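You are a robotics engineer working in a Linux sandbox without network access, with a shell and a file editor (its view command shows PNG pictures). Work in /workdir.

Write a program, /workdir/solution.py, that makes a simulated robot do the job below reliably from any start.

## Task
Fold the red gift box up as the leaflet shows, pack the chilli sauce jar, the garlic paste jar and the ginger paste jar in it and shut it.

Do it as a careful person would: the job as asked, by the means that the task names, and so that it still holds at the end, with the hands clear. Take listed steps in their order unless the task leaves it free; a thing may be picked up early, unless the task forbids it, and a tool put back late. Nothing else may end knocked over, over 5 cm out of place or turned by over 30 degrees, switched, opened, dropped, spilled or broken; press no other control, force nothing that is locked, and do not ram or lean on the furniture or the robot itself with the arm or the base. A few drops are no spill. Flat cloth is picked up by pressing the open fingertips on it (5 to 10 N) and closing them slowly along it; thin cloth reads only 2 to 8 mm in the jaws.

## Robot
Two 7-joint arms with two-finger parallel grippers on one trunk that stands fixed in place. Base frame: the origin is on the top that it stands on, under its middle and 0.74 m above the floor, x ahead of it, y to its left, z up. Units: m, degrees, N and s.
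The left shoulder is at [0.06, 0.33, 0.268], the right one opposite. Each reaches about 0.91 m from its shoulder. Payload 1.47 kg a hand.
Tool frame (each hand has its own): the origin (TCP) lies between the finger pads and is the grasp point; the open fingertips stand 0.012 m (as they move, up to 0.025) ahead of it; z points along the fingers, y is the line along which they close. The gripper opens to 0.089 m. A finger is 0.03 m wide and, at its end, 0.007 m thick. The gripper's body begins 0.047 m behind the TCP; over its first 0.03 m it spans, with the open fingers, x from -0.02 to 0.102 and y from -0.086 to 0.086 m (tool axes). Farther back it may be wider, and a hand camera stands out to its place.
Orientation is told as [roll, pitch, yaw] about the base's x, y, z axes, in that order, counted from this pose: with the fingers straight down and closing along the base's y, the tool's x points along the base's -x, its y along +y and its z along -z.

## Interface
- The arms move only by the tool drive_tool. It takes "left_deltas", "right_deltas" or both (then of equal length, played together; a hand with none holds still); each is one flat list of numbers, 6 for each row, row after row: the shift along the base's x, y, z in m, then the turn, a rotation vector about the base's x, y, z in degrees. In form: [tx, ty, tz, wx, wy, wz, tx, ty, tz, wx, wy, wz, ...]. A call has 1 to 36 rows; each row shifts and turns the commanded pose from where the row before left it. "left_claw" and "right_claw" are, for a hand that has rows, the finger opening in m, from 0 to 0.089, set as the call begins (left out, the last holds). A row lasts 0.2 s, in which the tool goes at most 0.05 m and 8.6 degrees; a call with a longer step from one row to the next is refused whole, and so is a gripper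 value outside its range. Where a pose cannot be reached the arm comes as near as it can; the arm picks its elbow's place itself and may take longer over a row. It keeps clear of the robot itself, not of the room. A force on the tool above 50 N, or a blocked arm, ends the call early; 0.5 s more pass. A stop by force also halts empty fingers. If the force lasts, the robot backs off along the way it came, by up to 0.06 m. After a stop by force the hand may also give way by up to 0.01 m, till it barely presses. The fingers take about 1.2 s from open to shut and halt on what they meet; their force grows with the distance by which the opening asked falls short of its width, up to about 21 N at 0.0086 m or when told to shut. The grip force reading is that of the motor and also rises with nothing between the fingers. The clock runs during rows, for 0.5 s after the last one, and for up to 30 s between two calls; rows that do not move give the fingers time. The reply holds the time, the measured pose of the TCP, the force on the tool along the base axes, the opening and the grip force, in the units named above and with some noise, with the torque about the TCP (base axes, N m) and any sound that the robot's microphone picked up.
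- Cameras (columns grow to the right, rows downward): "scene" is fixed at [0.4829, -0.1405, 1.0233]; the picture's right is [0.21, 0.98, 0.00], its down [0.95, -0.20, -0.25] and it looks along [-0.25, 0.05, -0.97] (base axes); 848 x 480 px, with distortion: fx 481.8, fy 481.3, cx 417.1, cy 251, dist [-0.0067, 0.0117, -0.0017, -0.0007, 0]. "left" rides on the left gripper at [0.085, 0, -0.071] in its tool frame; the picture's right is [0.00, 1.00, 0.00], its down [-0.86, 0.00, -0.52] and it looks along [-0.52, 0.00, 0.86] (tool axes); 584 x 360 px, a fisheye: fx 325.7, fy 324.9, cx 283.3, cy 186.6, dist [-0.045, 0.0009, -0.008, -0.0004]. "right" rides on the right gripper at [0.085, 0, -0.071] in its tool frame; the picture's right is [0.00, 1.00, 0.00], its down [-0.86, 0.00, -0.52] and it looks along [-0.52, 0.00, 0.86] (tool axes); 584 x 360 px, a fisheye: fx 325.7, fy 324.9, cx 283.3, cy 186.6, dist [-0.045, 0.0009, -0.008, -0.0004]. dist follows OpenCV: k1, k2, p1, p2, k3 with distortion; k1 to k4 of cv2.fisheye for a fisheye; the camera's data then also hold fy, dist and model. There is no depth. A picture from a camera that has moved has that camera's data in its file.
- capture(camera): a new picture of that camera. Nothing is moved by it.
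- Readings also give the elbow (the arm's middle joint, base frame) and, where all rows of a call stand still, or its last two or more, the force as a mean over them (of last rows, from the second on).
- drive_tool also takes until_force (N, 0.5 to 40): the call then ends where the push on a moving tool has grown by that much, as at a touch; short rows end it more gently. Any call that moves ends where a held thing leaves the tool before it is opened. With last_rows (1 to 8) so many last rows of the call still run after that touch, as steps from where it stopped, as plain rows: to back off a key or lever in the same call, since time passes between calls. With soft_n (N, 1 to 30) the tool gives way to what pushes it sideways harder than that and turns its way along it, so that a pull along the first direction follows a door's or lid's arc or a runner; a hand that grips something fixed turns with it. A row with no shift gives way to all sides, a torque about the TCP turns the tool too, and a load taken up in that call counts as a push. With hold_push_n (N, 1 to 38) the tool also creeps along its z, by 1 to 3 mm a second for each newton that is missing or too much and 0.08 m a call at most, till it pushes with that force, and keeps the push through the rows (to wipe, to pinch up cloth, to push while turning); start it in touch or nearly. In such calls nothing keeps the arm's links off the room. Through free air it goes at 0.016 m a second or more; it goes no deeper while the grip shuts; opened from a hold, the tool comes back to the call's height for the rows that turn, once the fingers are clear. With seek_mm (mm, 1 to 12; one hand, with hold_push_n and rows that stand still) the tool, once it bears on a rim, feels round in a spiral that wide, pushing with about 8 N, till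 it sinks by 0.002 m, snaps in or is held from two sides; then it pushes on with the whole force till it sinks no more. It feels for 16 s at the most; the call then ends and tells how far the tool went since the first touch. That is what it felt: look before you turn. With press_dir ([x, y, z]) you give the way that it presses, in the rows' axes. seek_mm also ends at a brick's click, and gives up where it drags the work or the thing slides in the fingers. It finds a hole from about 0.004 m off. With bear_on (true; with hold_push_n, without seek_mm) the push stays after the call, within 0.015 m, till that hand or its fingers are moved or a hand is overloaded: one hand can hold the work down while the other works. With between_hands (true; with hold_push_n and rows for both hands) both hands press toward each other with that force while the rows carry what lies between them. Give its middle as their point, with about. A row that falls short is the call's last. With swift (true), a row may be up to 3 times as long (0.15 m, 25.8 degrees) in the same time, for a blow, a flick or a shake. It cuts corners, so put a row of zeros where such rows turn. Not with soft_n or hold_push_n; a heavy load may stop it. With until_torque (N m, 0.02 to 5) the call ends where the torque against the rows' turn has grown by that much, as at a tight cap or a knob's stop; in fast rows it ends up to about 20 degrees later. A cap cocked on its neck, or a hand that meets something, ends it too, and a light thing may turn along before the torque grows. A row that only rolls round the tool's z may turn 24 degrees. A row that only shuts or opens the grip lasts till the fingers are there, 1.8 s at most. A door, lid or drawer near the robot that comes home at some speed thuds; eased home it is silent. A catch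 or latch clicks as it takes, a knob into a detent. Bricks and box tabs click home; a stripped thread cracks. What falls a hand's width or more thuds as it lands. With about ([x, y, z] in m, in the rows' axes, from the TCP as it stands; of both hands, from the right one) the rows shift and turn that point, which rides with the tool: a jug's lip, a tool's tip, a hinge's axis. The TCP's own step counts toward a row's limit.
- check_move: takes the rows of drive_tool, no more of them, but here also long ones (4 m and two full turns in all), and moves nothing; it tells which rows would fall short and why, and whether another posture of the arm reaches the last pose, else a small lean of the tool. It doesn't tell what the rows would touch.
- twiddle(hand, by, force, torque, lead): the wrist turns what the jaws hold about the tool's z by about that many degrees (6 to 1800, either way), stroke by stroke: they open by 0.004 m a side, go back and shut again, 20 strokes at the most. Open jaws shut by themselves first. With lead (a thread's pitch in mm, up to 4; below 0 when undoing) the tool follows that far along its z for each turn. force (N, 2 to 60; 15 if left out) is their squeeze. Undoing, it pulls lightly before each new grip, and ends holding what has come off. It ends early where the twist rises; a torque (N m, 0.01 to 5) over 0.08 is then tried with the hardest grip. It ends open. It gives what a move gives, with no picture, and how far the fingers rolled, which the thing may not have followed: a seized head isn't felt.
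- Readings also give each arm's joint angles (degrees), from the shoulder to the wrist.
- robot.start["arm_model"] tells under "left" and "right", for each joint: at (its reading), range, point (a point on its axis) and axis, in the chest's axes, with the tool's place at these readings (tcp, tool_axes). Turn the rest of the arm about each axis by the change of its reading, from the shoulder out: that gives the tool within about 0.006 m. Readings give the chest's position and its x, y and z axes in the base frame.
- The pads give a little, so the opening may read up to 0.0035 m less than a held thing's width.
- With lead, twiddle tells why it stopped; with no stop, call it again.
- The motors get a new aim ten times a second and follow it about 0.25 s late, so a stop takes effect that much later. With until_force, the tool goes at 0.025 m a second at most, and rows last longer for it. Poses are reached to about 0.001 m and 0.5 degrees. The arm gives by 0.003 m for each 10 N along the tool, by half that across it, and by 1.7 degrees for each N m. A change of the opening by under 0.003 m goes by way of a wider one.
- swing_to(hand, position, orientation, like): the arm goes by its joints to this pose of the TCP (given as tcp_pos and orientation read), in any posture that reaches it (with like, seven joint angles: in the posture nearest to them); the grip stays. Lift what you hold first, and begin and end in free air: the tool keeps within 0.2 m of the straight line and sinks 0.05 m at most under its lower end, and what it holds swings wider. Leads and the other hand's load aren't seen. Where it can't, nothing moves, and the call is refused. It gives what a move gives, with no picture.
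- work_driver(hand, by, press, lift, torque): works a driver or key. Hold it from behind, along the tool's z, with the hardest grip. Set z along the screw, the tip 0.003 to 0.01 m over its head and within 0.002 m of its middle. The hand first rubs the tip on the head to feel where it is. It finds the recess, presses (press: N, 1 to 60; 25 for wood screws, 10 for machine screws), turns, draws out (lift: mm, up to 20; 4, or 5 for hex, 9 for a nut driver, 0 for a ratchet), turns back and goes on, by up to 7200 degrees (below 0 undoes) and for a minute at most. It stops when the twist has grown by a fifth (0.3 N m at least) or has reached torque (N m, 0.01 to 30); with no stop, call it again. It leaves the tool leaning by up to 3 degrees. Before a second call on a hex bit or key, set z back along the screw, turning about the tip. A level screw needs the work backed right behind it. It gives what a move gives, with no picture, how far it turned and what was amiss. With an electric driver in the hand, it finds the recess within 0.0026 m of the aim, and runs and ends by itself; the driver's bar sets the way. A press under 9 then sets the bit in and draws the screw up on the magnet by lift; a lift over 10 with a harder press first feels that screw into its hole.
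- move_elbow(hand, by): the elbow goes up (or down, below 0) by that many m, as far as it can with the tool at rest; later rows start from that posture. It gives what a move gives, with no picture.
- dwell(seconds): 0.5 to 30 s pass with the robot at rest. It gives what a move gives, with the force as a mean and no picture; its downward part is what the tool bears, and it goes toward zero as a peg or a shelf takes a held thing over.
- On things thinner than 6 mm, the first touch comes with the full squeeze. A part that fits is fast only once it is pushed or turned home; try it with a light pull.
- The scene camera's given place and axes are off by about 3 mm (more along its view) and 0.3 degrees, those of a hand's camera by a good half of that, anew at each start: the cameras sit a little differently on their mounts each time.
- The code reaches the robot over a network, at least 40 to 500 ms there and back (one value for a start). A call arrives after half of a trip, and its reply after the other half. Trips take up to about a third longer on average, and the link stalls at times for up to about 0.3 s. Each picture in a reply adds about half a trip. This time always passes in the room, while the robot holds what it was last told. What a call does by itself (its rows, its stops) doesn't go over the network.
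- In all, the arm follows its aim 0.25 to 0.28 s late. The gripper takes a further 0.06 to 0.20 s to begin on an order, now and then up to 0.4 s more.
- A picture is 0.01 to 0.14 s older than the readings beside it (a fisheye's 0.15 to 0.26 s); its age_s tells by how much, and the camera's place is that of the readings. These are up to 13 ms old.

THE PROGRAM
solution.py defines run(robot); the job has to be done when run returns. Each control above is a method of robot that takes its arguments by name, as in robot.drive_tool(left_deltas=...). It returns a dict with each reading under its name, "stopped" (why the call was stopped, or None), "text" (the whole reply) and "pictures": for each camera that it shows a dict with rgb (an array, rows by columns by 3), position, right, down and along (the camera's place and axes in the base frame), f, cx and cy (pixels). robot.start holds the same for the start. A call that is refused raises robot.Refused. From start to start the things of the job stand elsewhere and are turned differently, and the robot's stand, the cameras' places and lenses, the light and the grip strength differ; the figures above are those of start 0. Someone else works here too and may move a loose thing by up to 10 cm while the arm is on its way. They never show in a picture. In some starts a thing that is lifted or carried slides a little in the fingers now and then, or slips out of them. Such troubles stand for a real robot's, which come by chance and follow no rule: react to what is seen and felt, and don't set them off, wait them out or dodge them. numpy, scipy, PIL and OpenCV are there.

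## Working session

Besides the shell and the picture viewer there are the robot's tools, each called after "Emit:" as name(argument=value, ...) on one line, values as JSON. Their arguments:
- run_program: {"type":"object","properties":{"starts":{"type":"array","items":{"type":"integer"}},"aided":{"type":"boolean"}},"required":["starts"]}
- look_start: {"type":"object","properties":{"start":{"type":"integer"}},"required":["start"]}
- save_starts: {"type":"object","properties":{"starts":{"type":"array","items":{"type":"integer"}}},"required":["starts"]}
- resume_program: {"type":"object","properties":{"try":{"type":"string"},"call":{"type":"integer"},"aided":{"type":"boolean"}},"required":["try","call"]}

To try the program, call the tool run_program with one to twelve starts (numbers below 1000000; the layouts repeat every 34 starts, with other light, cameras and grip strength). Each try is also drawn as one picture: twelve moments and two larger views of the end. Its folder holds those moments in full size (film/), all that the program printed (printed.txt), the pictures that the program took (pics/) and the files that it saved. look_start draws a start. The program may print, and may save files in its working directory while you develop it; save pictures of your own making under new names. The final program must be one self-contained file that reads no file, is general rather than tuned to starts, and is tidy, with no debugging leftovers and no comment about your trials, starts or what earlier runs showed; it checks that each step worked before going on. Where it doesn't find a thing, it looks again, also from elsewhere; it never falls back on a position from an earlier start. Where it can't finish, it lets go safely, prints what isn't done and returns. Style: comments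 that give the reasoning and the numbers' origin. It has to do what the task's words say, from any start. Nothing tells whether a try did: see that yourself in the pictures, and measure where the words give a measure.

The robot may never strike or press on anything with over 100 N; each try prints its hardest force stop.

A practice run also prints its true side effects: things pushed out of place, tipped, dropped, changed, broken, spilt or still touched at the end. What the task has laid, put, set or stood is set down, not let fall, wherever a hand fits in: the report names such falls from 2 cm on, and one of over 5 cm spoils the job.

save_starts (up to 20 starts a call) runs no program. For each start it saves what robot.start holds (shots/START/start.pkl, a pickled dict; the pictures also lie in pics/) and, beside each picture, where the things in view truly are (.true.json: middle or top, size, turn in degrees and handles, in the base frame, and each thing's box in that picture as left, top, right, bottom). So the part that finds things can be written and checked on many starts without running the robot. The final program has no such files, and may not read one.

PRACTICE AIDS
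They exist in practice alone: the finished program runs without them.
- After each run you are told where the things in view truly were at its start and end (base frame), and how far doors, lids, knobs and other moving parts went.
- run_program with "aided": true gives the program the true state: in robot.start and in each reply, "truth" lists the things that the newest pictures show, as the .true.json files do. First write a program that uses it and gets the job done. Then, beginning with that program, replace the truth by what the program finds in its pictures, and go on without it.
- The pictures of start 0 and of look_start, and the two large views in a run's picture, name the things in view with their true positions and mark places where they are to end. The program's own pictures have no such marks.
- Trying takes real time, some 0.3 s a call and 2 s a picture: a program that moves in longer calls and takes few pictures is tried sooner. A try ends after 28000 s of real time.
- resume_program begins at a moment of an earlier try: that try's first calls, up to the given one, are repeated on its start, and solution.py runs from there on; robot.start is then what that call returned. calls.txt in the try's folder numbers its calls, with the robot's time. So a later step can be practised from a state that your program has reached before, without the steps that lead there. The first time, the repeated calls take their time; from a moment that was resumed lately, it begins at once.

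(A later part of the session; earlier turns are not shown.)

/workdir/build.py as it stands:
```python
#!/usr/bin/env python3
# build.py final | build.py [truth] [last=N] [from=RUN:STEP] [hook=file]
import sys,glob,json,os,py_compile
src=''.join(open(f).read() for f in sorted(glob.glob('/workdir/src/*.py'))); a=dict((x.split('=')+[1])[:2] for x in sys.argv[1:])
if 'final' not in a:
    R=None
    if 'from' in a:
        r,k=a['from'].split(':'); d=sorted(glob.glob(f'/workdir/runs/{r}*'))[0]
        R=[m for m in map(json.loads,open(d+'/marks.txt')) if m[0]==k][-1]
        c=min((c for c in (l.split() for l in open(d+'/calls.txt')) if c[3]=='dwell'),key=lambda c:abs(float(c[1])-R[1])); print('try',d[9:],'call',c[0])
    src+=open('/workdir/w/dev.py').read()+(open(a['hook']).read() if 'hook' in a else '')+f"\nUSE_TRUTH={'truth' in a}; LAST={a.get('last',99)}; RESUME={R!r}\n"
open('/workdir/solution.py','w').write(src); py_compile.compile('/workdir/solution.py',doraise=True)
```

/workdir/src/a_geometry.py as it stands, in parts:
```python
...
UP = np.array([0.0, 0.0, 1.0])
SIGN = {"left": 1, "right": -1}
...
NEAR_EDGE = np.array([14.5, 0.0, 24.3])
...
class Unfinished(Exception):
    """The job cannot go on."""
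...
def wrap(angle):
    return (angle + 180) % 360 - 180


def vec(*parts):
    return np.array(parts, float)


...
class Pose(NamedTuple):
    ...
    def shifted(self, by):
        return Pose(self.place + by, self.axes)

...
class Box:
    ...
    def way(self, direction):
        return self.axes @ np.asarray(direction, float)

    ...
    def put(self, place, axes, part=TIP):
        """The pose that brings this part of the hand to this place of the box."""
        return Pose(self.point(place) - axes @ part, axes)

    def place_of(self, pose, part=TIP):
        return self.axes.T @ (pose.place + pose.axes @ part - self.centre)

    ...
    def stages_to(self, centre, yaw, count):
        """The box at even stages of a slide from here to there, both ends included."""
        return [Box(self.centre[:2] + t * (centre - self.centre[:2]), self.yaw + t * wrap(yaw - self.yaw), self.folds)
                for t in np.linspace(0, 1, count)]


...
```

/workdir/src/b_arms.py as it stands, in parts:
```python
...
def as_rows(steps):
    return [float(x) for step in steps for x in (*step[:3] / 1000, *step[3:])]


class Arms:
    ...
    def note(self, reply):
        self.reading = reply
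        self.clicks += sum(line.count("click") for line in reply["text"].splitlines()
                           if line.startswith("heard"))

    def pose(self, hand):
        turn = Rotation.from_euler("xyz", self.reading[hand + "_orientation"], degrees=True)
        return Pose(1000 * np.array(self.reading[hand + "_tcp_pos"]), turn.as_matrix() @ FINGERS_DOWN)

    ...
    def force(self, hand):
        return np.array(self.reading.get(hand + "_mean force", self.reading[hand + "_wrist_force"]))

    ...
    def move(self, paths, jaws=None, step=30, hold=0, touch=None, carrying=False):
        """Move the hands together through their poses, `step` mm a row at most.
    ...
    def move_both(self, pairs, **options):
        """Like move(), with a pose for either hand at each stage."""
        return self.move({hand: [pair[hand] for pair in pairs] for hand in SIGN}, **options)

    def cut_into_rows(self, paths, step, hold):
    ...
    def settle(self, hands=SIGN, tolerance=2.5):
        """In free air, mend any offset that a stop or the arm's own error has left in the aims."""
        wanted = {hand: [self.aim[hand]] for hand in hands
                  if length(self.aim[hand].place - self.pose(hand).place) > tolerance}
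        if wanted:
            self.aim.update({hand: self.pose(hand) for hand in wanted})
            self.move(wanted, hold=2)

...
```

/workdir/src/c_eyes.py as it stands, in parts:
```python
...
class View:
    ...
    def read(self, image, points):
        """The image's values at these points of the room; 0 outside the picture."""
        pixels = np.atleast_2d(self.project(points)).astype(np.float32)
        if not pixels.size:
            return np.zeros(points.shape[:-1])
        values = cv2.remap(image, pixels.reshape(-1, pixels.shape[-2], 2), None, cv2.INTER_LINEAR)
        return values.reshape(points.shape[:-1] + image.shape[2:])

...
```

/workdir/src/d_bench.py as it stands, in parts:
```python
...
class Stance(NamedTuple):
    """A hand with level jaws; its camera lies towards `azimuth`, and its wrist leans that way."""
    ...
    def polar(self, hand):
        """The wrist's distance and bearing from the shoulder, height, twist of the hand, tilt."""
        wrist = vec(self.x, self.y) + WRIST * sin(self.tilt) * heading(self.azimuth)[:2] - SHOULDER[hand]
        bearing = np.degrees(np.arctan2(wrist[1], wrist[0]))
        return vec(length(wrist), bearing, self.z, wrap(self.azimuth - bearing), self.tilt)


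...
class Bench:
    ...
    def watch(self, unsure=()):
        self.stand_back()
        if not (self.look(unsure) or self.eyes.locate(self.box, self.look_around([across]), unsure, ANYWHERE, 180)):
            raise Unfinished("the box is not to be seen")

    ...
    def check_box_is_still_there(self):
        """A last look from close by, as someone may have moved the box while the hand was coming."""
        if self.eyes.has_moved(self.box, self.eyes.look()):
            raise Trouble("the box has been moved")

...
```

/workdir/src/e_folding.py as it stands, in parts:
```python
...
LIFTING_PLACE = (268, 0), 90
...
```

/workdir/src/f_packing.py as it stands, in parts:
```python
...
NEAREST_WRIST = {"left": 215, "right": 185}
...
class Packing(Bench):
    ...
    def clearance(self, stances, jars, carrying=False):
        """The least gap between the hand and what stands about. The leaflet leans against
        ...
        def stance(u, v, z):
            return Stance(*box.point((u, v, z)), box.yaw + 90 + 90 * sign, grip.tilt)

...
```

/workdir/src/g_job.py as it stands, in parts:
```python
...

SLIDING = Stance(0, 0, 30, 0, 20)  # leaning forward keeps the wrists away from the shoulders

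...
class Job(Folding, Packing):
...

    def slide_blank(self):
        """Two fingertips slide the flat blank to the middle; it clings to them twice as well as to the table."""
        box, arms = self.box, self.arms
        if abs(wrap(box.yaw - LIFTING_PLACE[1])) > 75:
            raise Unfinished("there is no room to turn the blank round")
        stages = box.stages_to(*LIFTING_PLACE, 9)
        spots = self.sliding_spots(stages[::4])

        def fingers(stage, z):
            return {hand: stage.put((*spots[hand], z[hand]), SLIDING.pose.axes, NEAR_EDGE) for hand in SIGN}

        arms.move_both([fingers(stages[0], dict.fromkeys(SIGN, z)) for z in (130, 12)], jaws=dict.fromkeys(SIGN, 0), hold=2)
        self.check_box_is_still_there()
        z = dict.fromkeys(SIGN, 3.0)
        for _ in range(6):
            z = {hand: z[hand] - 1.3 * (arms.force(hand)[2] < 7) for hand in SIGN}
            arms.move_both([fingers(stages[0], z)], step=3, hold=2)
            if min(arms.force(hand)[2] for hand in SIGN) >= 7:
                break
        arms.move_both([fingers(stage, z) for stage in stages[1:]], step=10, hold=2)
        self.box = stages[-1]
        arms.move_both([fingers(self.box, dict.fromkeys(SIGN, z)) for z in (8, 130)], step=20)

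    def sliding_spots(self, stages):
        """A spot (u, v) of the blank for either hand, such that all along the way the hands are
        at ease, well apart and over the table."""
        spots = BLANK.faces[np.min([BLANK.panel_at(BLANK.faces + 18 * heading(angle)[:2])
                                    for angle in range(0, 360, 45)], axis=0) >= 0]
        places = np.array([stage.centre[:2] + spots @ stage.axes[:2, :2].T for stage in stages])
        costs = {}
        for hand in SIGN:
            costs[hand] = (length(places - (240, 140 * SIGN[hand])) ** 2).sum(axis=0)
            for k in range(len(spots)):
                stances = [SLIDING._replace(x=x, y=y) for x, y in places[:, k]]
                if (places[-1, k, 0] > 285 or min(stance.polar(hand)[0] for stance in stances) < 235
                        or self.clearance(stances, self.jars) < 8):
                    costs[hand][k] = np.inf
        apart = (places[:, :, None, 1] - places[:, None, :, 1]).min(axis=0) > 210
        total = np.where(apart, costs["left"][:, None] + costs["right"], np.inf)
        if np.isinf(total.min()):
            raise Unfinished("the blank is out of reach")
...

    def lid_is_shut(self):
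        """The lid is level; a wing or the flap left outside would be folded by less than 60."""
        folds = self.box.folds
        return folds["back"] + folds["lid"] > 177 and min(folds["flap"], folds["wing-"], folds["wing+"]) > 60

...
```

```bash
cd /workdir; cat src/f_packing.py
```

```text
# ------------------------------------------------------------------------------------------------
# The jars
# ------------------------------------------------------------------------------------------------

GRIP_HEIGHT = 34  # of the TCP: the pads take the jar's upper two thirds
HOVER = 82  # of the TCP for the last look: the fingertips are then just over the lid
CARRYING_HEIGHTS = (46, 95, 130)  # the lowest leaves 12 under the jar, so that a slip does no harm
OPEN_JAWS = 70
ROW_V = -9  # here the open hand just clears the upright lid
ROW_END = 56  # u of the outer jars; the lid's wings will come down at 86
PACKING_TILTS = (0, 10, -10)  # with more, the hand's camera would meet the box's walls
ALL_TILTS = (0, 10, -10, 15, 20, -20, 28, 35)  # with more, it would meet the table
# From the shoulder. The elbow is at its end at 206; any nearer takes room beside the arm.
NEAREST_WRIST = {"left": 215, "right": 185}
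# The arms' bases and their flanges, the post, its foot and its bracket: (x, y), radius, height.
ROBOT_COLUMNS = [(place, *size) for place in SHOULDER.values() for size in ((52, 350), (66, 14))]
ROBOT_COLUMNS += [(vec(-30, 0), 40, 900), (vec(-15, 0), 52, 130), (vec(30, 0), 30, 130)]
WORK_WIDTH = 330  # nearer to the middle than this, a jar is in the way of the blank or the hands
# Beside the work and in easy reach; x = 268 is the farthest at which a jar surely stands on the table.
SPARE_PLACES = ((268, 345), (200, 345), (255, 415), (268, 380), (205, 385), (195, 440), (268, 485), (215, 500))


def hand_points(width):
    """Points all over a hand with this opening, in tool axes."""
    links = np.interp(width, [0, 89], [50, 86])
    blocks = [((-22, 22), (-52, 52), (-77, -47)), ((-37, 37), (-52, 52), (-160, -77)),
              ((-50, 50), (-50, 50), (-290, -160)), ((-55, -30), (-16, 16), (-120, -73)),
              ((75, 110), (-18, 18), (-98, -60)), ((-18, 18), (-links, links), (-55, -32))]
    blocks += [((-16, 16), (s * width / 2, s * (width / 2 + 13)), (-32, 22)) for s in (1, -1)]
    grids = [np.meshgrid(*[np.linspace(a, b, 2 + int(abs(b - a) / 22)) for a, b in block]) for block in blocks]
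    return np.vstack([np.stack(grid, -1).reshape(-1, 3) for grid in grids])


HAND_POINTS = hand_points(OPEN_JAWS)


def gap_to_cylinder(points, centre, radius, height):
    return np.maximum(length(points[:, :2] - centre) - radius, points[:, 2] - height)


def gap_to_block(points, low, high):
    return np.maximum(low - points, points - high).max(axis=1)


class Packing(Bench):
    """Finds the jars, sets them out of the blank's way, and later puts them in the box."""

    def __init__(self, robot):
        super().__init__(robot)
        self.jars = []  # (x, y) of those outside the box
        self.packed = []  # (u, v) of those in it
        self.left_wall, self.right_end = 530.0, -440.0

    def note_jars(self, places):
        """Sort what the cameras found; the table reaches at least as far as the jars stand."""
        put_in, self.jars, self.packed = self.packed, [], []
        for place in places:
            u, v, _ = self.box.axes.T @ (vec(*place, 0) - self.box.centre)
            if self.latched and abs(u) < 75 and abs(v) < 40:
                self.packed.append(vec(u * self.box.side, v))
            else:
                self.jars.append(place)
                self.right_end = min(self.right_end, place[1])
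        # A jar that was put in and is not seen now may well be hidden; its slot is not free.
        unseen = [jar for jar in put_in if all(length(jar - other) > 30 for other in self.packed)]
        self.packed += unseen[:3 - len(places)]

    def find_jars(self, thoroughly=False):
        def enough(views):
            return not thoroughly and len(self.eyes.find_jars(views)) == 3

        self.watch()
        views = self.views if enough(self.views) else self.look_around([across, outward], enough)
        self.note_jars(self.eyes.find_jars(views))

    # --- planning --------------------------------------------------------------------------------

    def clearance(self, stances, jars, carrying=False):
        """The least gap between the hand and what stands about. The leaflet leans against
        the wall behind the robot."""
        points = [pose.place + HAND_POINTS @ pose.axes.T for pose in (s.pose for s in stances)]
        if carrying:
            points += [vec(s.x, s.y, s.z - GRIP_HEIGHT) + [JAR_RADIUS * heading(a) for a in range(0, 360, 45)]
                       for s in stances]
        points = np.vstack(points)
        behind = np.where(abs(points[:, 1]) < 380, np.minimum(80 + points[:, 2] / 3, 150), 150)
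        gaps = [self.left_wall - 8 - points[:, 1], points[:, 0] + behind]
        gaps += [gap_to_cylinder(points, centre, radius, height) for centre, radius, height in ROBOT_COLUMNS]
        gaps += [gap_to_cylinder(points, jar, JAR_RADIUS, JAR_HEIGHT) for jar in jars]
        if self.latched:
            local = (points - self.box.centre) @ self.box.axes
            gaps += [gap_to_block(local, vec(-100, -62, 0), vec(100, 62, 69)),
                     gap_to_block(local, vec(-145, 58, 0), vec(145, 88, 240))]
        return min(gap.min() for gap in gaps)

    def grips(self, hand, place, jars, tilts):
        """Stances on a jar at this place, the easiest first."""
        rated = []
        for tilt in tilts:
            for azimuth in range(0, 360, 15):
                stance = Stance(*place, GRIP_HEIGHT, azimuth, tilt)
                radius, _, _, twist, _ = stance.polar(hand)
                if not NEAREST_WRIST[hand] < radius < 620 or abs(twist) > 160:  # the last joint ends at 175
                    continue
                gap = self.clearance([stance], jars)
                if gap > 5:
                    rated.append((abs(tilt) / 10 + (twist / 70) ** 2 + max(0, 235 - radius) / 15
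                                  + max(0, 30 - gap) / 8, stance))
        return [stance for _, stance in sorted(rated)]

    def free_way(self, hand, first, last, jars, heights, carrying=False):
        """From one stance to another at the lowest of these heights that is free, or None."""
        for z in heights:
            way = [first.at(max(z, first.z))]
            way += orbit(hand, way[0], last.at(max(z, last.z))) + [last]
            fine = [Stance(*s) for a, b in zip(way, way[1:-1])
                    for s in between(a._replace(azimuth=b.azimuth + wrap(a.azimuth - b.azimuth)), b, 3)]
            if self.clearance(fine, jars, carrying) > 3:
                return way
        return None

    def plan(self, jar, tilts, ways_on):
        """The hand, its way to the jar and its way on with it. ways_on(hand, grip, other jars)
        yields the latter to choose from."""
        def can_follow(way):
            return self.arms.can_follow(hand, [stance.pose for stance in way], self.left_wall)

        others = [other for other in self.jars if other is not jar]
        for hand in sorted(SIGN, key=lambda hand: -SIGN[hand] * jar[1]):
            for grip in self.grips(hand, jar, others, tilts)[:30]:
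                way_to = self.free_way(hand, aside(hand), grip.at(HOVER), self.jars, (130, 200, 275))
                if not way_to or not can_follow(way_to + [grip]):
                    continue
                for way_on in ways_on(hand, grip, others):
                    if way_on and can_follow(way_to + [grip] + way_on + [way_on[-1].at(135)]):
                        return hand, way_to, way_on
        return None

    def in_the_way(self, place):
        """Whether the blank would sweep over this place on its way to the middle, or be worked there."""
        box = self.box
        if self.latched:
            return False
        outline = np.vstack([edge_points(panel.outline, 20)[0] for panel in PANELS.values()])
        for stage in box.stages_to(*LIFTING_PLACE, 10) + Box(*LIFTING_PLACE).stages_to((BACK_WALL_X, 40), 90, 4):
            if length(stage.centre[:2] + outline @ stage.axes[:2, :2].T - place).min() < JAR_RADIUS + 14:
                return True
        return abs(place[1]) < WORK_WIDTH

    def ways_to_a_spare_place(self, hand, grip, others):
        for x, y in SPARE_PLACES:
            place = vec(x, y * SIGN[hand])
            if (place[1] < self.right_end or self.in_the_way(place)
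                    or any(length(place - other) < 66 for other in others)
                    or not self.grips(hand, place, others, PACKING_TILTS)):
                continue
            for last in self.grips(hand, place, others, [grip.tilt])[:2]:
                yield self.free_way(hand, grip, last, others, CARRYING_HEIGHTS, carrying=True)

    def ways_into_the_box(self, hand, grip, others):
        """Low along the table, up beside the box and in over its side wall; the camera points inward."""
        box, sign = self.box, SIGN[hand]
        box.face(1)

        def stance(u, v, z):
            return Stance(*box.point((u, v, z)), box.yaw + 90 + 90 * sign, grip.tilt)

        beside = stance(190 * sign, -40, GRIP_HEIGHT + 12)
        way = self.free_way(hand, grip, beside, others, CARRYING_HEIGHTS, carrying=True)
        for u in self.free_slots(sign) if way else ():
            yield way[:-1] + [beside.at(118), stance(u, ROW_V - 12, 118), stance(u, ROW_V, 85),
                              stance(u, ROW_V, GRIP_HEIGHT + 3)]

    def free_slots(self, sign):
        """The row's ends are filled first; the last jar goes where it has the most room."""
        def room(u):
            return min((length(vec(u, ROW_V) - other) for other in self.packed), default=np.inf)

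        slots = [sign * ROW_END, -sign * ROW_END] if len(self.packed) < 2 else [max(range(-60, 61), key=room)]
        return [u for u in slots if room(u) > 2 * JAR_RADIUS + 1]

    # --- doing -----------------------------------------------------------------------------------

    def move_jar(self, jar, tilts, ways_on):
        """Returns False if there is no way to do it."""
        arms = self.arms
        for hand in SIGN:
            arms.go(hand, aside(hand).pose)
        plan = self.plan(jar, tilts, ways_on)
        if not plan:
            return False
        hand, way_to, way_on = plan
        arms.go(hand, *[s.pose for s in way_to], jaws=OPEN_JAWS, hold=2)
        arms.settle([hand], 1.5)
        try:
            grip = self.take_jar(hand, way_to[-1])
        except Trouble:
            arms.go(hand, way_to[-1].pose, jaws=OPEN_JAWS, hold=3)
            arms.go(hand, *[s.pose for s in reversed(way_to)])
            raise
        try:
            arms.go(hand, *[s.pose for s in way_on[:-1]], step=25, hold=2, carrying=True)
            arms.settle([hand], 1.5)
            self.set_jar_down(hand, way_on[-1])
        except Trouble:
            self.abandon_jar(hand, [grip] + way_on[:-1])
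            raise
        u, v, _ = self.box.place_of(arms.pose(hand), TCP)
        if ways_on == self.ways_into_the_box:
            self.packed.append(vec(u, v))
        self.leave_jar(hand, way_on[-1])
        return True

    def take_jar(self, hand, hover):
        """Look once more from just above, as the jar may have been moved meanwhile."""
        places = self.eyes.find_jars(self.eyes.look([hand]), near=vec(hover.x, hover.y))
        if not places or length(places[0] - (hover.x, hover.y)) > 14:
            raise Trouble("the jar is no longer where it was")
        grip = Stance(*places[0], GRIP_HEIGHT, hover.azimuth, hover.tilt)
        if not self.arms.go(hand, grip.at(HOVER - 8).pose, grip.pose, step=5, touch=6):
            raise Trouble("a finger landed on the jar")
        self.arms.pinch(hand, 2 * JAR_RADIUS - 4, 2 * JAR_RADIUS + 3, "jar")
        return grip

    def set_jar_down(self, hand, stance):
        """Go down till the jar stands; it may have slid down in the fingers."""
        arms = self.arms
        if arms.width(hand) < 2 * JAR_RADIUS - 6:
            raise Trouble("the jar has slipped out")
        if arms.go(hand, stance.at(stance.z + 5).pose, step=5, touch=4, carrying=True):
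            arms.go(hand, stance.at(stance.z - 1.5).pose, step=1.5, touch=2.5, carrying=True)
        if arms.pose(hand).place[2] > stance.z + 26:
            raise Trouble("the jar has met something on its way down")

    def leave_jar(self, hand, stance):
        arms = self.arms
        arms.go(hand, jaws=56, hold=4)
        arms.go(hand, stance.at(135).pose, step=20)
        way = self.free_way(hand, stance.at(135), watching(hand), [], (135, 200, 275))
        arms.go(hand, *[s.pose for s in way or [stance._replace(x=stance.x + 50, z=170), watching(hand)]])

    def abandon_jar(self, hand, way):
        """If the jar is still held, go back the way the hand came and stand it where it was."""
        arms = self.arms
        nearest = int(np.argmin([length(s.pose.place - arms.pose(hand).place) for s in way]))
        if arms.width(hand) < 2 * JAR_RADIUS - 6:
            arms.go(hand, arms.aim[hand].shifted(UP * max(0, 135 - arms.aim[hand].place[2])), step=20)
            self.leave_jar(hand, way[nearest])
            return
        arms.go(hand, *[s.pose for s in way[max(nearest - 1, 0):0:-1]], step=25)
        self.set_jar_down(hand, way[0])
        self.leave_jar(hand, way[0])

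    def awkward_jars(self):
        """Those in the way, and those that an upright hand cannot take; the outermost first."""
        def awkward(jar):
            others = [other for other in self.jars if other is not jar]
            hand = "left" if jar[1] > 0 else "right"
            return self.in_the_way(jar) or not self.grips(hand, jar, others, PACKING_TILTS)

        return sorted(filter(awkward, self.jars), key=lambda jar: -jar[0])

    def set_a_jar_aside(self):
        if not any(self.move_jar(jar, ALL_TILTS, self.ways_to_a_spare_place) for jar in self.awkward_jars()):
            raise Unfinished("no way was found to set a jar aside")

    def pack_a_jar(self):
        jars = sorted(self.jars, key=lambda jar: -jar[0])
        for tilts, ways_on in ((PACKING_TILTS, self.ways_into_the_box), (ALL_TILTS, self.ways_to_a_spare_place)):
            for jar in jars:
                if self.move_jar(jar, tilts, ways_on):
                    return
        raise Trouble("no way was found to pack a jar")
```

```bash
cd /workdir
cat > w/h_slide.py <<'E'
def HOOK(job,spy):
    arms=job.arms; job.watch()
    home=(job.box.centre[:2].copy(),job.box.yaw)
    spots=job.sliding_spots(job.box.stages_to(*LIFTING_PLACE,9)[::4]); print(spots)
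    def fingers(stage,z): return {h:stage.put((*spots[h],z[h]),SLIDING.pose.axes,NEAR_EDGE) for h in SIGN}
    def slide(to,mode,N,step):
        stages=job.box.stages_to(*to,9)
        arms.move_both([fingers(stages[0],dict.fromkeys(SIGN,z)) for z in (130,12)],jaws=dict.fromkeys(SIGN,0),hold=2)
        z=dict.fromkeys(SIGN,4.5)
        for _ in range(8):
            z={h:z[h]-0.7*(arms.force(h)[2]<N) for h in SIGN}
            arms.move_both([fingers(stages[0],z)],step=3,hold=2)
            if min(arms.force(h)[2] for h in SIGN)>=N: break
        f0=[arms.force(h)[2] for h in SIGN]; t0=spy.t; msg=''
        try:
            if mode=='pos': arms.move_both([fingers(s,z) for s in stages[1:]],step=step,hold=2)
            elif mode=='touch': msg=arms.move_both([fingers(s,z) for s in stages[1:]],step=step,hold=2,touch=12)
            else:
                paths={h:[fingers(s,z)[h] for s in stages[1:]] for h in SIGN}
                rows,_=arms.cut_into_rows(paths,step,2)
                for i in range(0,len(rows['left']),36):
                    arms.note(spy.drive_tool(**{h+'_deltas':as_rows(rows[h][i:i+36]) for h in SIGN},hold_push_n=N,press_dir=[0,0,-1]))
                    if arms.reading['stopped']: msg=arms.reading['stopped'][:60]; break
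                if mode=='push1': print(arms.reading['text'])
                arms.aim={h:arms.pose(h) for h in SIGN}
        except (Trouble,spy.Refused) as e: msg=str(e)[:150]
        f1=[arms.force(h).round(1).tolist() for h in SIGN]; dt=spy.t-t0
        arms.move({h:[arms.aim[h].shifted(UP*8),arms.aim[h].shifted(UP*120)] for h in SIGN},step=20)
        job.box=stages[-1]; job.watch()
        print(mode,N,step,'f0',f0,'f1',f1,'dt %.1f'%dt,'miss',(job.box.centre[:2]-to[0]).round(0),round(job.box.yaw-to[1],1),msg)
    for k,(mode,N,step) in enumerate([('push1',3,5),('push',3,10),('push',5,5),('pos',3,3),('pos',7,3),('pos',3,6),('touch',5,5)]):
        slide(LIFTING_PLACE,mode,N,step); slide(home,'push' if k else mode,3,5)
    raise SystemExit
E
./build.py from=065_start83:1 hook=w/h_slide.py
```

```text
try runs/065_start83 call 38
```

Emit:
resume_program(try="runs/065_start83", call=38, aided=true)

```text
start 83: the program ran to its end; ended at 398 s after 185 calls; force stops 0; side effects: none; picture: runs/066_start83/film.png
truly, at the start (base frame, m): red gift box middle [0.185, 0.155, 0.002], turned 113.0 degrees; chilli sauce jar middle [0.303, 0.363, 0.02], turned -172.0 degrees; red gift box inside top [0.182, 0.153, 0.003], turned 113.0 degrees; garlic paste jar middle [0.16, 0.538, 0.02], turned -65.0 degrees; ginger paste jar middle [0.104, -0.154, 0.02], turned 35.0 degrees; red gift box left front ear middle [0.313, 0.078, 0.002], turned to -0.0 degrees (shut 90.0, open 0.0); red gift box left inner wall middle [0.264, -0.031, 0.002], turned to 0.0 degrees (shut 90.0, open 0.0); red gift box left wall top middle [0.25, 0.001, 0.002], turned to 0.0 degrees (shut 90.0, open 0.0); red gift box left outer wall middle [0.236, 0.034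, 0.002], turned to -0.0 degrees (shut 90.0, open 0.0); red gift box right front ear middle [0.219, 0.299, 0.002], turned to -0.0 degrees (shut 90.0, open 0.0); red gift box front wall middle [0.267, 0.189, 0.002], turned to 0.0 degrees (shut 90.0, open 0.0); red gift box left back ear middle [0.151, 0.01, 0.002], turned to 0.0 degrees (shut 90.0, open 0.0)
truly, at the end (base frame, m): red gift box middle [0.204, 0.136, 0.002], turned 110.0 degrees; chilli sauce jar middle [0.303, 0.363, 0.02], turned -172.0 degrees; red gift box inside top [0.2, 0.134, 0.003], turned 110.0 degrees; garlic paste jar middle [0.16, 0.538, 0.02], turned -65.0 degrees; ginger paste jar middle [0.269, -0.345, 0.02], turned -40.0 degrees; red gift box front wall middle [0.287, 0.166, 0.002], turned to 0.1 degrees (shut 90.0, open 0.0); red gift box left front ear middle [0.327, 0.053, 0.002], turned to 0.0 degrees (shut 90.0, open 0.0); red gift box left inner wall middle [0.273, -0.054, 0.002], turned to 0.1 degrees (shut 90.0, open 0.0); red gift box left wall top middle [0.261, -0.021, 0.002], turned to -0.1 degrees (shut 90.0, open 0.0); red gift box right front ear middle [0.245, 0.278, 0.002], turned to 0.0 degrees (shut 90.0, open 0.0); red gift box left outer wall middle [0.249, 0.013, 0.002], turned to 0.0 degrees (shut 90.0, open 0.0); red gift box right outer wall middle [0.159, 0.259, 0.002], turned to 0.0 degrees (shut 90.0, open 0.0); red gift box left back ear middle [0.163, -0.007, 0.002], turned to 0.2 degrees (shut 90.0, open 0.0); red gift box back wall middle [0.12, 0.105, 0.002], turned to 0.0 degrees (shut 90.0, open 0.0); red gift box right wall top middle [0.147, 0.292, 0.002], turned to 0.0 degrees (shut 90.0, open 0.0); red gift box right inner wall middle [0.135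, 0.326, 0.002], turned to -0.0 degrees (shut 90.0, open 0.0)
truly, parts that move: red gift box left front ear turns from 90 (shut) to 0 (open) degrees: -0 at the start, -0 to -0 on the way, 0 at the end; red gift box left inner wall turns from 90 (shut) to 0 (open) degrees: 0 at the start, -0.1 to 0.2 on the way, 0.1 at the end; red gift box left wall top turns from 90 (shut) to 0 (open) degrees: 0 at the start, -0.1 to 0.3 on the way, -0.1 at the end; red gift box left outer wall turns from 90 (shut) to 0 (open) degrees: -0 at the start, -0 to -0 on the way, 0 at the end; red gift box right front ear turns from 90 (shut) to 0 (open) degrees: -0 at the start, -0 to -0 on the way, 0 at the end; red gift box front wall turns from 90 (shut) to 0 (open) degrees: 0 at the start, 0 to 0.1 on the way, 0.1 at the end; red gift box left back ear turns from 90 (shut) to 0 (open) degrees: 0 at the start, 0 to 0.2 on the way, 0.2 at the end; red gift box right outer wall turns from 90 (shut) to 0 (open) degrees: -0 at the start, -0 to 0.1 on the way, 0 at the end
[-60. 111.] 18.7 
time_s: 116.2
left_tcp_pos: [0.1728, 0.1979, 0.0308]
left_orientation: [0.1, -20.3, -179.8]
left_wrist_force: [-0.7, 0.7, 3.7]
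left_mean force: [-0.19, 0.34, 3.24]
left_ft_torque: [0.01, -0.06, 0.02]
left_width: 0.0001
left_grip_force: 21.8
left_joint angles: [11.5, -22.3, 31.1, 173.2, 33.3, 47.9, 12.0]
left_elbow: [-0.0159, 0.3159, 0.5569]
right_tcp_pos: [0.2337, -0.0496, 0.0307]
right_orientation: [0.1, -19.8, 180.0]
right_wrist_force: [-1.3, -2.1, 6.8]
right_mean force: [-0.59, -1.46, 4.18]
right_ft_torque: [-0.03, 0.02, -0.02]
right_width: 0.0001
right_grip_force: 21.9
right_joint angles: [33.5, 6.6, 17.0, 146.5, 20.0, 41.8, 33.9]
right_elbow: [0.1224, -0.2716, 0.5543]
left joints allow a turn about the tool's z of: [200.0, -90.0]
right joints allow a turn about the tool's z of: [140.0, -210.0]
chest position: [-0.0001, 0.0001, 0.268]
chest axes: [[1.0, 0.0, 0.0001], [0.0, 1.0, 0.0], [-0.0001, 0.0, 1.0]]
push1 3 5 f0 [np.float64(3.5), np.float64(3.13)] f1 [[-0.2, 0.3, 3.2], [-0.6, -1.5, 4.2]] dt 4.3 miss [ 13. -21.] -2.1 
push 3 10 f0 [np.float64(3.56), np.float64(6.25)] f1 [[-0.7, 1.3, 2.9], [0.0, 1.3, 3.0]] dt 4.8 miss [-54. 104.] 18.2 
push 3 5 f0 [np.float64(3.96), np.float64(4.99)] f1 [[-1.0, 0.5, 3.6], [0.0, -2.0, 3.2]] dt 4.3 miss [ 16. -22.] -2.1 
push 5 5 f0 [np.float64(6.49), np.float64(5.96)] f1 [[-0.6, 2.6, 6.1], [-0.8, 3.0, 5.8]] dt 7.5 miss [-37.  69.] 15.2 
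push 3 5 f0 [np.float64(3.65), np.float64(5.58)] f1 [[0.4, -0.2, 2.4], [-0.4, -0.8, 2.5]] dt 5.8 miss [ 24. -34.] -3.6 
pos 3 3 f0 [np.float64(3.8), np.float64(3.61)] f1 [[-1.3, 2.8, 7.2], [0.1, 0.0, 0.2]] dt 11.3 miss [-30.  54.] 12.8 
push 3 5 f0 [np.float64(3.85), np.float64(3.34)] f1 [[-0.5, -0.6, 3.6], [-0.7, -0.4, 2.8]] dt 5.9 miss [ 31. -43.] -5.4 
pos 7 3 f0 [np.float64(11.09), np.float64(9.46)] f1 [[-1.0, 4.7, 11.0], [0.0, -0.1, 0.0]] dt 11.3 miss [-22.  43.] 11.0 
push 3 5 f0 [np.float64(3.4), np.float64(6.41)] f1 [[0.8, -0.9, 2.2], [0.1, -1.3, 3.2]] dt 7.5 miss [ 36. -50.] -5.9 
pos 3 6 f0 [np.float64(3.58), np.float64(3.07)] f1 [[-0.7, 3.0, 7.4], [-0.2, 0.0, -0.1]] dt 5.9 miss [-26.  53.] 12.6 
push 3 5 f0 [np.float64(6.47), np.float64(3.14)] f1 [[-0.1, -0.8, 3.3], [-0.0, -0.9, 2.6]] dt 6.7 miss [ 34. -45.] -5.4 
touch 5 5 f0 [np.float64(6.92), np.float64(6.38)] f1 [[-1.3, -0.2, 3.2], [0.1, -2.0, 3.4]] dt 1.1 miss [-48. 107.] 17.3 False
push 3 5 f0 [np.float64(6.92), np.float64(5.88)] f1 [[1.0, -0.9, 3.3], [-1.1, -0.3, 3.0]] dt 4.2 miss [ 19. -19.] -2.8
```

```bash
cd /workdir; cat w/slide_test.py; cat w/sub.py; sed -n 1,140p src/e_folding.py
```

```text
import sys,pickle,glob,json,time; sys.path.insert(0,'/workdir/w')
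exec(''.join(open(f).read() for f in sorted(glob.glob('/workdir/src/*.py'))))
class R:
    start=pickle.load(open('/workdir/shots/0/start.pkl','rb')); Refused=KeyError
    def check_move(**k): return {'text':''}
for n in range(34):
    if n==1: continue
    T={}
    for c in ('left','right','scene'):
        d=json.load(open(f'/workdir/shots/{n}/pics/000_{c}.true.json')); d=d if isinstance(d,list) else d['things']; T.update({t['name']:t for t in d})
    b=T['red gift box']; job=Job(R); job.box=Box(np.array(b['centre'])*1000,b['yaw'])
    job.jars=[np.array(t['centre'][:2])*1000 for k,t in T.items() if k.endswith('jar')]
    job.jars=[j for j in job.jars if not job.in_the_way(j)]; job.jars+=[p for p in (vec(268,345),vec(268,-345),vec(200,345),vec(255,415)) if not job.in_the_way(p)]
    st=job.box.stages_to(*LIFTING_PLACE,9); t=time.time()
    try: s=job.sliding_spots(st[::4])
    except Unfinished as e: print(n,e); continue
    out=''
    for h in SIGN:
        job.arms.reading=dict(R.start); job.arms.reading[h+'_joint angles']=POSTURE[h]
        P=[st[0].put((*s[h],130),SLIDING.pose.axes,NEAR_EDGE)]+[x.put((*s[h],2),SLIDING.pose.axes,NEAR_EDGE) for x in st]
        e=np.array(list(job.arms.elbows(h,[watching(h).pose]+P)))
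        out+=f" {h[0]} {s[h].astype(int)} {P[1].place[:2].astype(int)}>{P[-1].place[:2].astype(int)} j4 {e[:,0].max():.0f}"+(f" ey {e[:,1].max():.0f}" if h=='left' else '')
    print(n,out,f'{time.time()-t:.1f}s')
def sub(p,*pairs):
    p='/workdir/src/'+p; s=open(p).read()
    for a,b in pairs:
        assert s.count(a)==1,(p,a,s.count(a)); s=s.replace(a,b)
    open(p,'w').write(s)
# ------------------------------------------------------------------------------------------------
# Folding
# ------------------------------------------------------------------------------------------------
# The box is worked on at x = 245 to 280, where both arms are at ease and its middle stays over a
# table that ends 300 ahead of the robot. Its lid points at the robot: yaw 90.

LIFTING_PLACE = (268, 0), 90
BACK_WALL_X = 345  # far enough out that the flat lid is clear of the robot's post
OVERFOLD_X = 282
PACKING_PLACE = (255, 0), 90
FRONT_UP = 48  # from this angle on, open jaws get round the front wall from above
EAR_IN = 70  # from this angle on, the rising side wall pushes an ear the rest of its way


def ear_place(side):
    """The worker's side is turned forward, so that its hand can lean out behind the back ear."""
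    return (265, 30 * side), 90 + 25 * side


def side_place(side):
    return (248, 20 * side), 90 + 12 * side


class Folding(Bench):
    """The leaflet's steps. Each begins and ends with both hands clear of the box."""

    def pin(self, hand, u, v, axes, force, z=3.0, held=False):
        """Hold the flat card down with shut fingers."""
        z += finger_depth(axes, UP)
        self.arms.go(hand, self.box.put((u, v, z + 9), axes), jaws=0, hold=2)
        if not held:
            self.check_box_is_still_there()
        self.arms.go(hand, self.box.put((u, v, z - 2), axes), step=3, hold=2)
        self.arms.press(hand, self.box.way(force))

    def unpin(self, hand, height):
        """Ease the push off first, so that the card is not flicked away."""
        pose = Pose(self.arms.pose(hand).place, self.arms.aim[hand].axes)
        self.arms.go(hand, pose.shifted(4 * UP), pose.drawn_back(height))

    def pin_floor(self, hand):
        # Leaning forward keeps the wrist off the raised lid.
        box, axes = self.box, self.box.lean(5, -15)
        self.arms.go(hand, box.put((62, -30, 130), axes), box.put((62, 0, 90), axes), jaws=0)
        self.pin(hand, 62, 20, axes, (0, 0, 22), z=7)

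    def take_hold(self, hand, above, grip, what, thickness, jaws=44):
        """Come down over an upright wall with open jaws and shut them on it."""
        self.arms.go(hand, *above, jaws=jaws, hold=2)
        self.check_box_is_still_there()
        if not self.arms.go(hand, grip, step=15, touch=10):
            raise Trouble(f"a finger landed on the {what}")
        self.arms.pinch(hand, thickness - 2, thickness + 4, what)

    def slide_box(self, hand, centre, yaw):
        """The hand that holds the box slides it over the table."""
        box, pose = self.box, self.arms.aim[hand]
        shift, turn = vec(*centre, 0) - box.centre, wrap(yaw - box.yaw)
        count = int(max(2, abs(turn) / 4))
        self.arms.go(hand, *[pose.turned(UP * turn * t, box.centre).shifted(shift * t)
                             for t in between(0, 1, count)], step=12, hold=1)
        box.centre, box.yaw = vec(*centre, 0), yaw

    # --- front and back wall ---------------------------------------------------------------------

    def raise_front_wall(self):
        """No finger gets under the flat card, so the wall is first lifted by friction on its cut edge."""
        box, arms = self.box, self.arms
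        worker, helper = box.face(1)
        pinning = box.lean(8, 5, camera=180)
        arms.move({worker: [box.put((-90, -160, 120), box.lean(0, 0))],
                   helper: [box.put((12, 28, 70), pinning)]}, jaws={worker: 0, helper: 0})
        # The pin leans against the push to come, and stands in line with it.
        self.pin(helper, 12, 28, pinning, (0, 6, 30))
        if box.folds["front"] < 13:
            self.lift_front_edge(worker, max(box.folds["front"], 0))

        def finger(v, z, lean):
            return box.put((-35, v, z), box.lean(0, -lean), FAR_EDGE)

        # On from below to 105 degrees, from where the wall springs back to 56 and can be gripped.
        arms.go(worker, finger(-140, 50, 8), finger(-135, 6, 8), step=15)
        arms.go(worker, finger(-121, 6, 8), finger(-112, 19, 10), finger(-98, 33, 12), finger(-75, 45, 12),
                finger(-41, 48, 22), step=7, hold=2)
        arms.go(worker, finger(-115, 60, 12), step=15)
        self.unpin(helper, 90)
        box.folds["front"] = 56

    def lift_front_edge(self, hand, start):
        # The crease needs up to 4.5 N at the edge; at a friction of 0.5, a push of 13 N carries that.
        box, arms, push = self.box, self.arms, 13.0

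        def outward(angle):
            return vec(0, -cos(angle), sin(angle))

        def finger(angle, squeeze, z):
            # At u = 17 the finger is beside the wall's thumb notch.
            place = vec(17, -WALL_HINGE, z - WALL * sin(start)) + (WALL - squeeze) * outward(angle)
            return box.put(place, box.lean(0, 0), FAR_EDGE)

        def height():
            return box.place_of(arms.pose(hand), FAR_EDGE)[2]

        squeeze = -9.0
        arms.go(hand, finger(start, squeeze, 25))
        arms.go(hand, finger(start, squeeze, 2), step=10, hold=2)
        z, felt = np.clip(2 - height(), -2, 2), 0.0
        for _ in range(16):
            squeeze += min(4 if squeeze < -3 else 2.5, max(0.8, (push - felt) / 3))
            arms.go(hand, finger(start, squeeze, z), hold=2)
            force = box.axes.T @ arms.force(hand)
            felt = -force[1] - 0.5 * max(force[2], 0)  # less what may be friction on the table
            if felt > push - 1.5 and height() < 1.3:
                break
            # The fingertip rises as it is loaded, and would ride over the 3 mm edge.
            if height() > 0.6:
                z -= 0.7 * height()
            elif force[2] > 2.5:
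                z += 0.2 * force[2]
        for angle in start + vec(11, 22, 33, 42):
            arms.go(hand, *[finger(angle - 11 + a, squeeze, z) for a in between(0, 11, 3)], hold=2)
            felt = arms.force(hand) @ box.way(outward(angle))
            if felt < 3:
                if angle < 40:
                    raise Trouble("the finger slipped off the front wall's edge")
                break
            squeeze += 0.3 * (push - felt)
        arms.go(hand, finger(angle, -22, z), step=10)

    def front_wall_grip(self, wall, floor=0.0, above=0.0):
        """Fingertips 25 up the front wall, which stands at `wall` while the floor is lifted."""
        wall += max(0, floor - 40) / 4
        hinge = vec(-45, WALL_HINGE * (1 - 2 * cos(floor)), HALF_CARD + 2 * WALL_HINGE * sin(floor))
        return self.box.put(hinge + (25 + above) * vec(0, -cos(wall), sin(wall)),
                            self.box.lean(0, wall - 90, camera=0))

    def raise_back_wall(self):
        """The back wall's crease is broken the other way round: it is pinned and the floor lifted."""
        box, arms = self.box, self.arms
        if box.folds["front"] < FRONT_UP:
```

```bash
cd /workdir; cat > /tmp/ed.py <<'E'
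import sys; sys.path.insert(0,'/workdir/w')
s=open('/workdir/src/g_job.py').read()
a=s.index('    def slide_blank(self):'); b=s.index('    def lid_is_shut(self):')
s=s[:a]+'''    def slide_blank(self):
        """Slide the flat blank to the middle. Fingertips cling to card no better than the table does,
        so they do not press on it: they stand in two opposite notches, which cages it."""
        arms = self.arms
        if not self.can_turn_blank():
            raise Unfinished("there is no room to turn the blank round")
        stages = self.box.stages_to(*LIFTING_PLACE, 9)
        cage = self.choose_cage(stages[::4])

        def fingers(stage, z):
            return {hand: stage.put((*notch, z[hand]), axes, NEAR_EDGE) for hand, (notch, axes) in cage.items()}

        arms.move_both([fingers(stages[0], dict.fromkeys(SIGN, z)) for z in (130, 14)],
                       jaws=dict.fromkeys(SIGN, 0), hold=2)
        arms.settle(tolerance=1.2)
        self.check_box_is_still_there()
        z = dict.fromkeys(SIGN, 1.2)
        for stage in stages[:1] + stages:
            arms.move_both([fingers(stage, z)], step=5, hold=2)
            for hand in SIGN:  # the fingertips are to skim the table, which yields 0.25 mm to a newton
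                height = stage.place_of(arms.pose(hand), NEAR_EDGE)[2] - arms.force(hand)[2] / 4
                z[hand] -= 0.6 * (height - 0.6)
        self.box = stages[-1]
        arms.move_both([fingers(self.box, dict.fromkeys(SIGN, z)) for z in (10, 130)], step=20)

    def can_turn_blank(self):
        return abs(wrap(self.box.yaw - LIFTING_PLACE[1])) < 75

    def choose_cage(self, stages):
        """For either hand a notch (u, v) and its axes, such that it is at ease and clear all the way."""
        def options(hand, notch):
            for tilt in (20, 30):  # leaning forward keeps the wrists away from the shoulders
                for azimuth in range(-45, 46, 15):
                    axes = Stance(0, 0, 0, azimuth, tilt).pose.axes
                    stances = [Stance(*stage.put((*notch, 0), axes, NEAR_EDGE).place, azimuth, tilt) for stage in stages]
                    radius = min(stance.polar(hand)[0] for stance in stances)
                    if radius > NEAREST_WRIST[hand] + 10 and self.clearance(stances, self.jars) > 5:
                        yield (azimuth / 30) ** 2 + tilt / 10 + max(0, 250 - radius) / 15, notch, axes

        cages = [{hand: min(options(hand, SIGN[hand] * NOTCH * (1, end)), key=lambda option: option[0], default=None)
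                  for hand in SIGN} for end in (-1, 1)]
        cages = [cage for cage in cages if all(cage.values())]
        if not cages:
            raise Unfinished("the blank is out of reach")
        best = min(cages, key=lambda cage: sum(option[0] for option in cage.values()))
        return {hand: option[1:] for hand, option in best.items()}

'''+s[b:]
s=s.replace('SLIDING = Stance(0, 0, 30, 0, 20)  # leaning forward keeps the wrists away from the shoulders',"NOTCH = vec(159, 69)  # (u, v): 12 clear of an ear's end and of the side flap's edge")
open('/workdir/src/g_job.py','w').write(s)
s=open('/workdir/w/slide_test.py').read()
s=s.replace('job.sliding_spots','job.choose_cage').replace("P=[st[0].put((*s[h],130),SLIDING.pose.axes,NEAR_EDGE)]+[x.put((*s[h],2),SLIDING.pose.axes,NEAR_EDGE) for x in st]","nt,ax=s[h]; P=[st[0].put((*nt,130),ax,NEAR_EDGE)]+[x.put((*nt,1),ax,NEAR_EDGE) for x in st]").replace("{s[h].astype(int)}","{nt[1]:.0f} az{np.degrees(np.arctan2(ax[1,0],ax[0,0])):.0f} t{np.degrees(np.arccos(-ax[2,2])):.0f}").replace(",f'{time.time()-t:.1f}s'","")
open('/workdir/w/slide_test.py','w').write(s)
E
python3 /tmp/ed.py; python3 w/slide_test.py
```

```text
0  l 69 az0 t20 [182 102]>[193 159] j4 166 ey 452 r -69 az0 t20 [ 309 -220]>[ 331 -159] j4 153
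2  l 69 az0 t20 [222 -10]>[193 159] j4 166 ey 445 r -69 az0 t20 [ 261 -355]>[ 331 -159] j4 166
3  l 69 az0 t20 [203  87]>[193 159] j4 166 ey 445 r -69 az0 t20 [ 242 -257]>[ 331 -159] j4 168
4  l -69 az0 t20 [301 146]>[331 158] j4 148 ey 454 r 69 az0 t20 [ 215 -188]>[ 193 -158] j4 167
5  l -69 az0 t20 [272 265]>[331 158] j4 162 ey 454 r 69 az0 t20 [140 -55]>[ 193 -158] j4 166
6  l -69 az0 t20 [295  39]>[331 158] j4 144 ey 456 r 69 az0 t20 [ 262 -305]>[ 193 -158] j4 169
7  l -69 az0 t20 [282 276]>[331 158] j4 161 ey 455 r 69 az0 t20 [249 -68]>[ 193 -158] j4 167
8  l -69 az0 t20 [230 273]>[331 158] j4 170 ey 453 r 69 az0 t20 [179 -69]>[ 193 -158] j4 166
9  l 69 az0 t20 [215 132]>[193 159] j4 166 ey 448 r -69 az15 t30 [ 127 -201]>[ 336 -159] j4 172
10  l -69 az0 t20 [239  83]>[331 158] j4 151 ey 456 r 69 az0 t20 [ 267 -261]>[ 193 -158] j4 167
11  l 69 az0 t20 [192 114]>[193 159] j4 166 ey 451 r -69 az0 t20 [ 278 -220]>[ 331 -159] j4 159
12  l 69 az0 t20 [233 129]>[193 159] j4 166 ey 445 r -69 az0 t20 [ 193 -215]>[ 331 -159] j4 173
13  l 69 az0 t20 [87 58]>[193 159] j4 165 ey 473 r -69 az0 t20 [ 273 -234]>[ 331 -159] j4 160
14  l -69 az0 t20 [276 285]>[331 158] j4 162 ey 455 r 69 az0 t20 [178 -47]>[ 193 -158] j4 166
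15  l -69 az-30 t30 [186 328]>[336 159] j4 174 ey 452 r 69 az0 t20 [178 -18]>[ 193 -158] j4 166
16  l 69 az0 t20 [226  59]>[193 159] j4 166 ey 445 r -69 az-30 t20 [ 247 -284]>[ 332 -156] j4 171
17  l -69 az0 t20 [216 106]>[331 158] j4 157 ey 457 r 69 az0 t20 [ 315 -226]>[ 193 -158] j4 167
18  l -69 az0 t20 [291 282]>[331 158] j4 159 ey 456 r 69 az0 t20 [181 -46]>[ 193 -158] j4 166
19  l -69 az0 t20 [237 246]>[331 158] j4 167 ey 453 r 69 az0 t20 [133 -84]>[ 193 -158] j4 166
20  l -69 az0 t20 [153 152]>[331 158] j4 170 ey 475 r 69 az15 t20 [ 162 -195]>[ 193 -160] j4 174
21 the blank is out of reach
22  l -69 az0 t20 [378 163]>[331 158] j4 144 ey 460 r 69 az0 t20 [ 177 -119]>[ 193 -158] j4 167
23 the blank is out of reach
24  l -69 az0 t20 [199 -27]>[331 158] j4 146 ey 461 r 69 az0 t20 [ 268 -366]>[ 193 -158] j4 170
25  l -69 az0 t20 [315 128]>[331 158] j4 144 ey 454 r 69 az0 t20 [ 194 -196]>[ 193 -158] j4 171
26  l -69 az0 t20 [269 237]>[331 158] j4 161 ey 453 r 69 az0 t20 [ 88 -57]>[ 193 -158] j4 167
27  l -69 az0 t20 [204 116]>[331 158] j4 160 ey 457 r 69 az0 t20 [ 238 -228]>[ 193 -158] j4 168
28  l 69 az0 t20 [205  30]>[193 159] j4 166 ey 445 r -69 az0 t20 [ 297 -304]>[ 331 -159] j4 158
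29  l -69 az0 t20 [252  25]>[331 158] j4 144 ey 457 r 69 az0 t20 [ 280 -319]>[ 193 -158] j4 168
30  l 69 az0 t20 [122  38]>[193 159] j4 165 ey 447 r -69 az0 t20 [ 323 -244]>[ 331 -159] j4 152
31  l -69 az0 t20 [295 265]>[331 158] j4 158 ey 456 r 69 az0 t20 [125 -35]>[ 193 -158] j4 166
32  l 69 az0 t20 [155  86]>[193 159] j4 166 ey 456 r -69 az15 t20 [ 206 -257]>[ 331 -160] j4 173
33  l -69 az0 t20 [288 177]>[331 158] j4 154 ey 454 r 69 az0 t20 [ 219 -161]>[ 193 -158] j4 167
```

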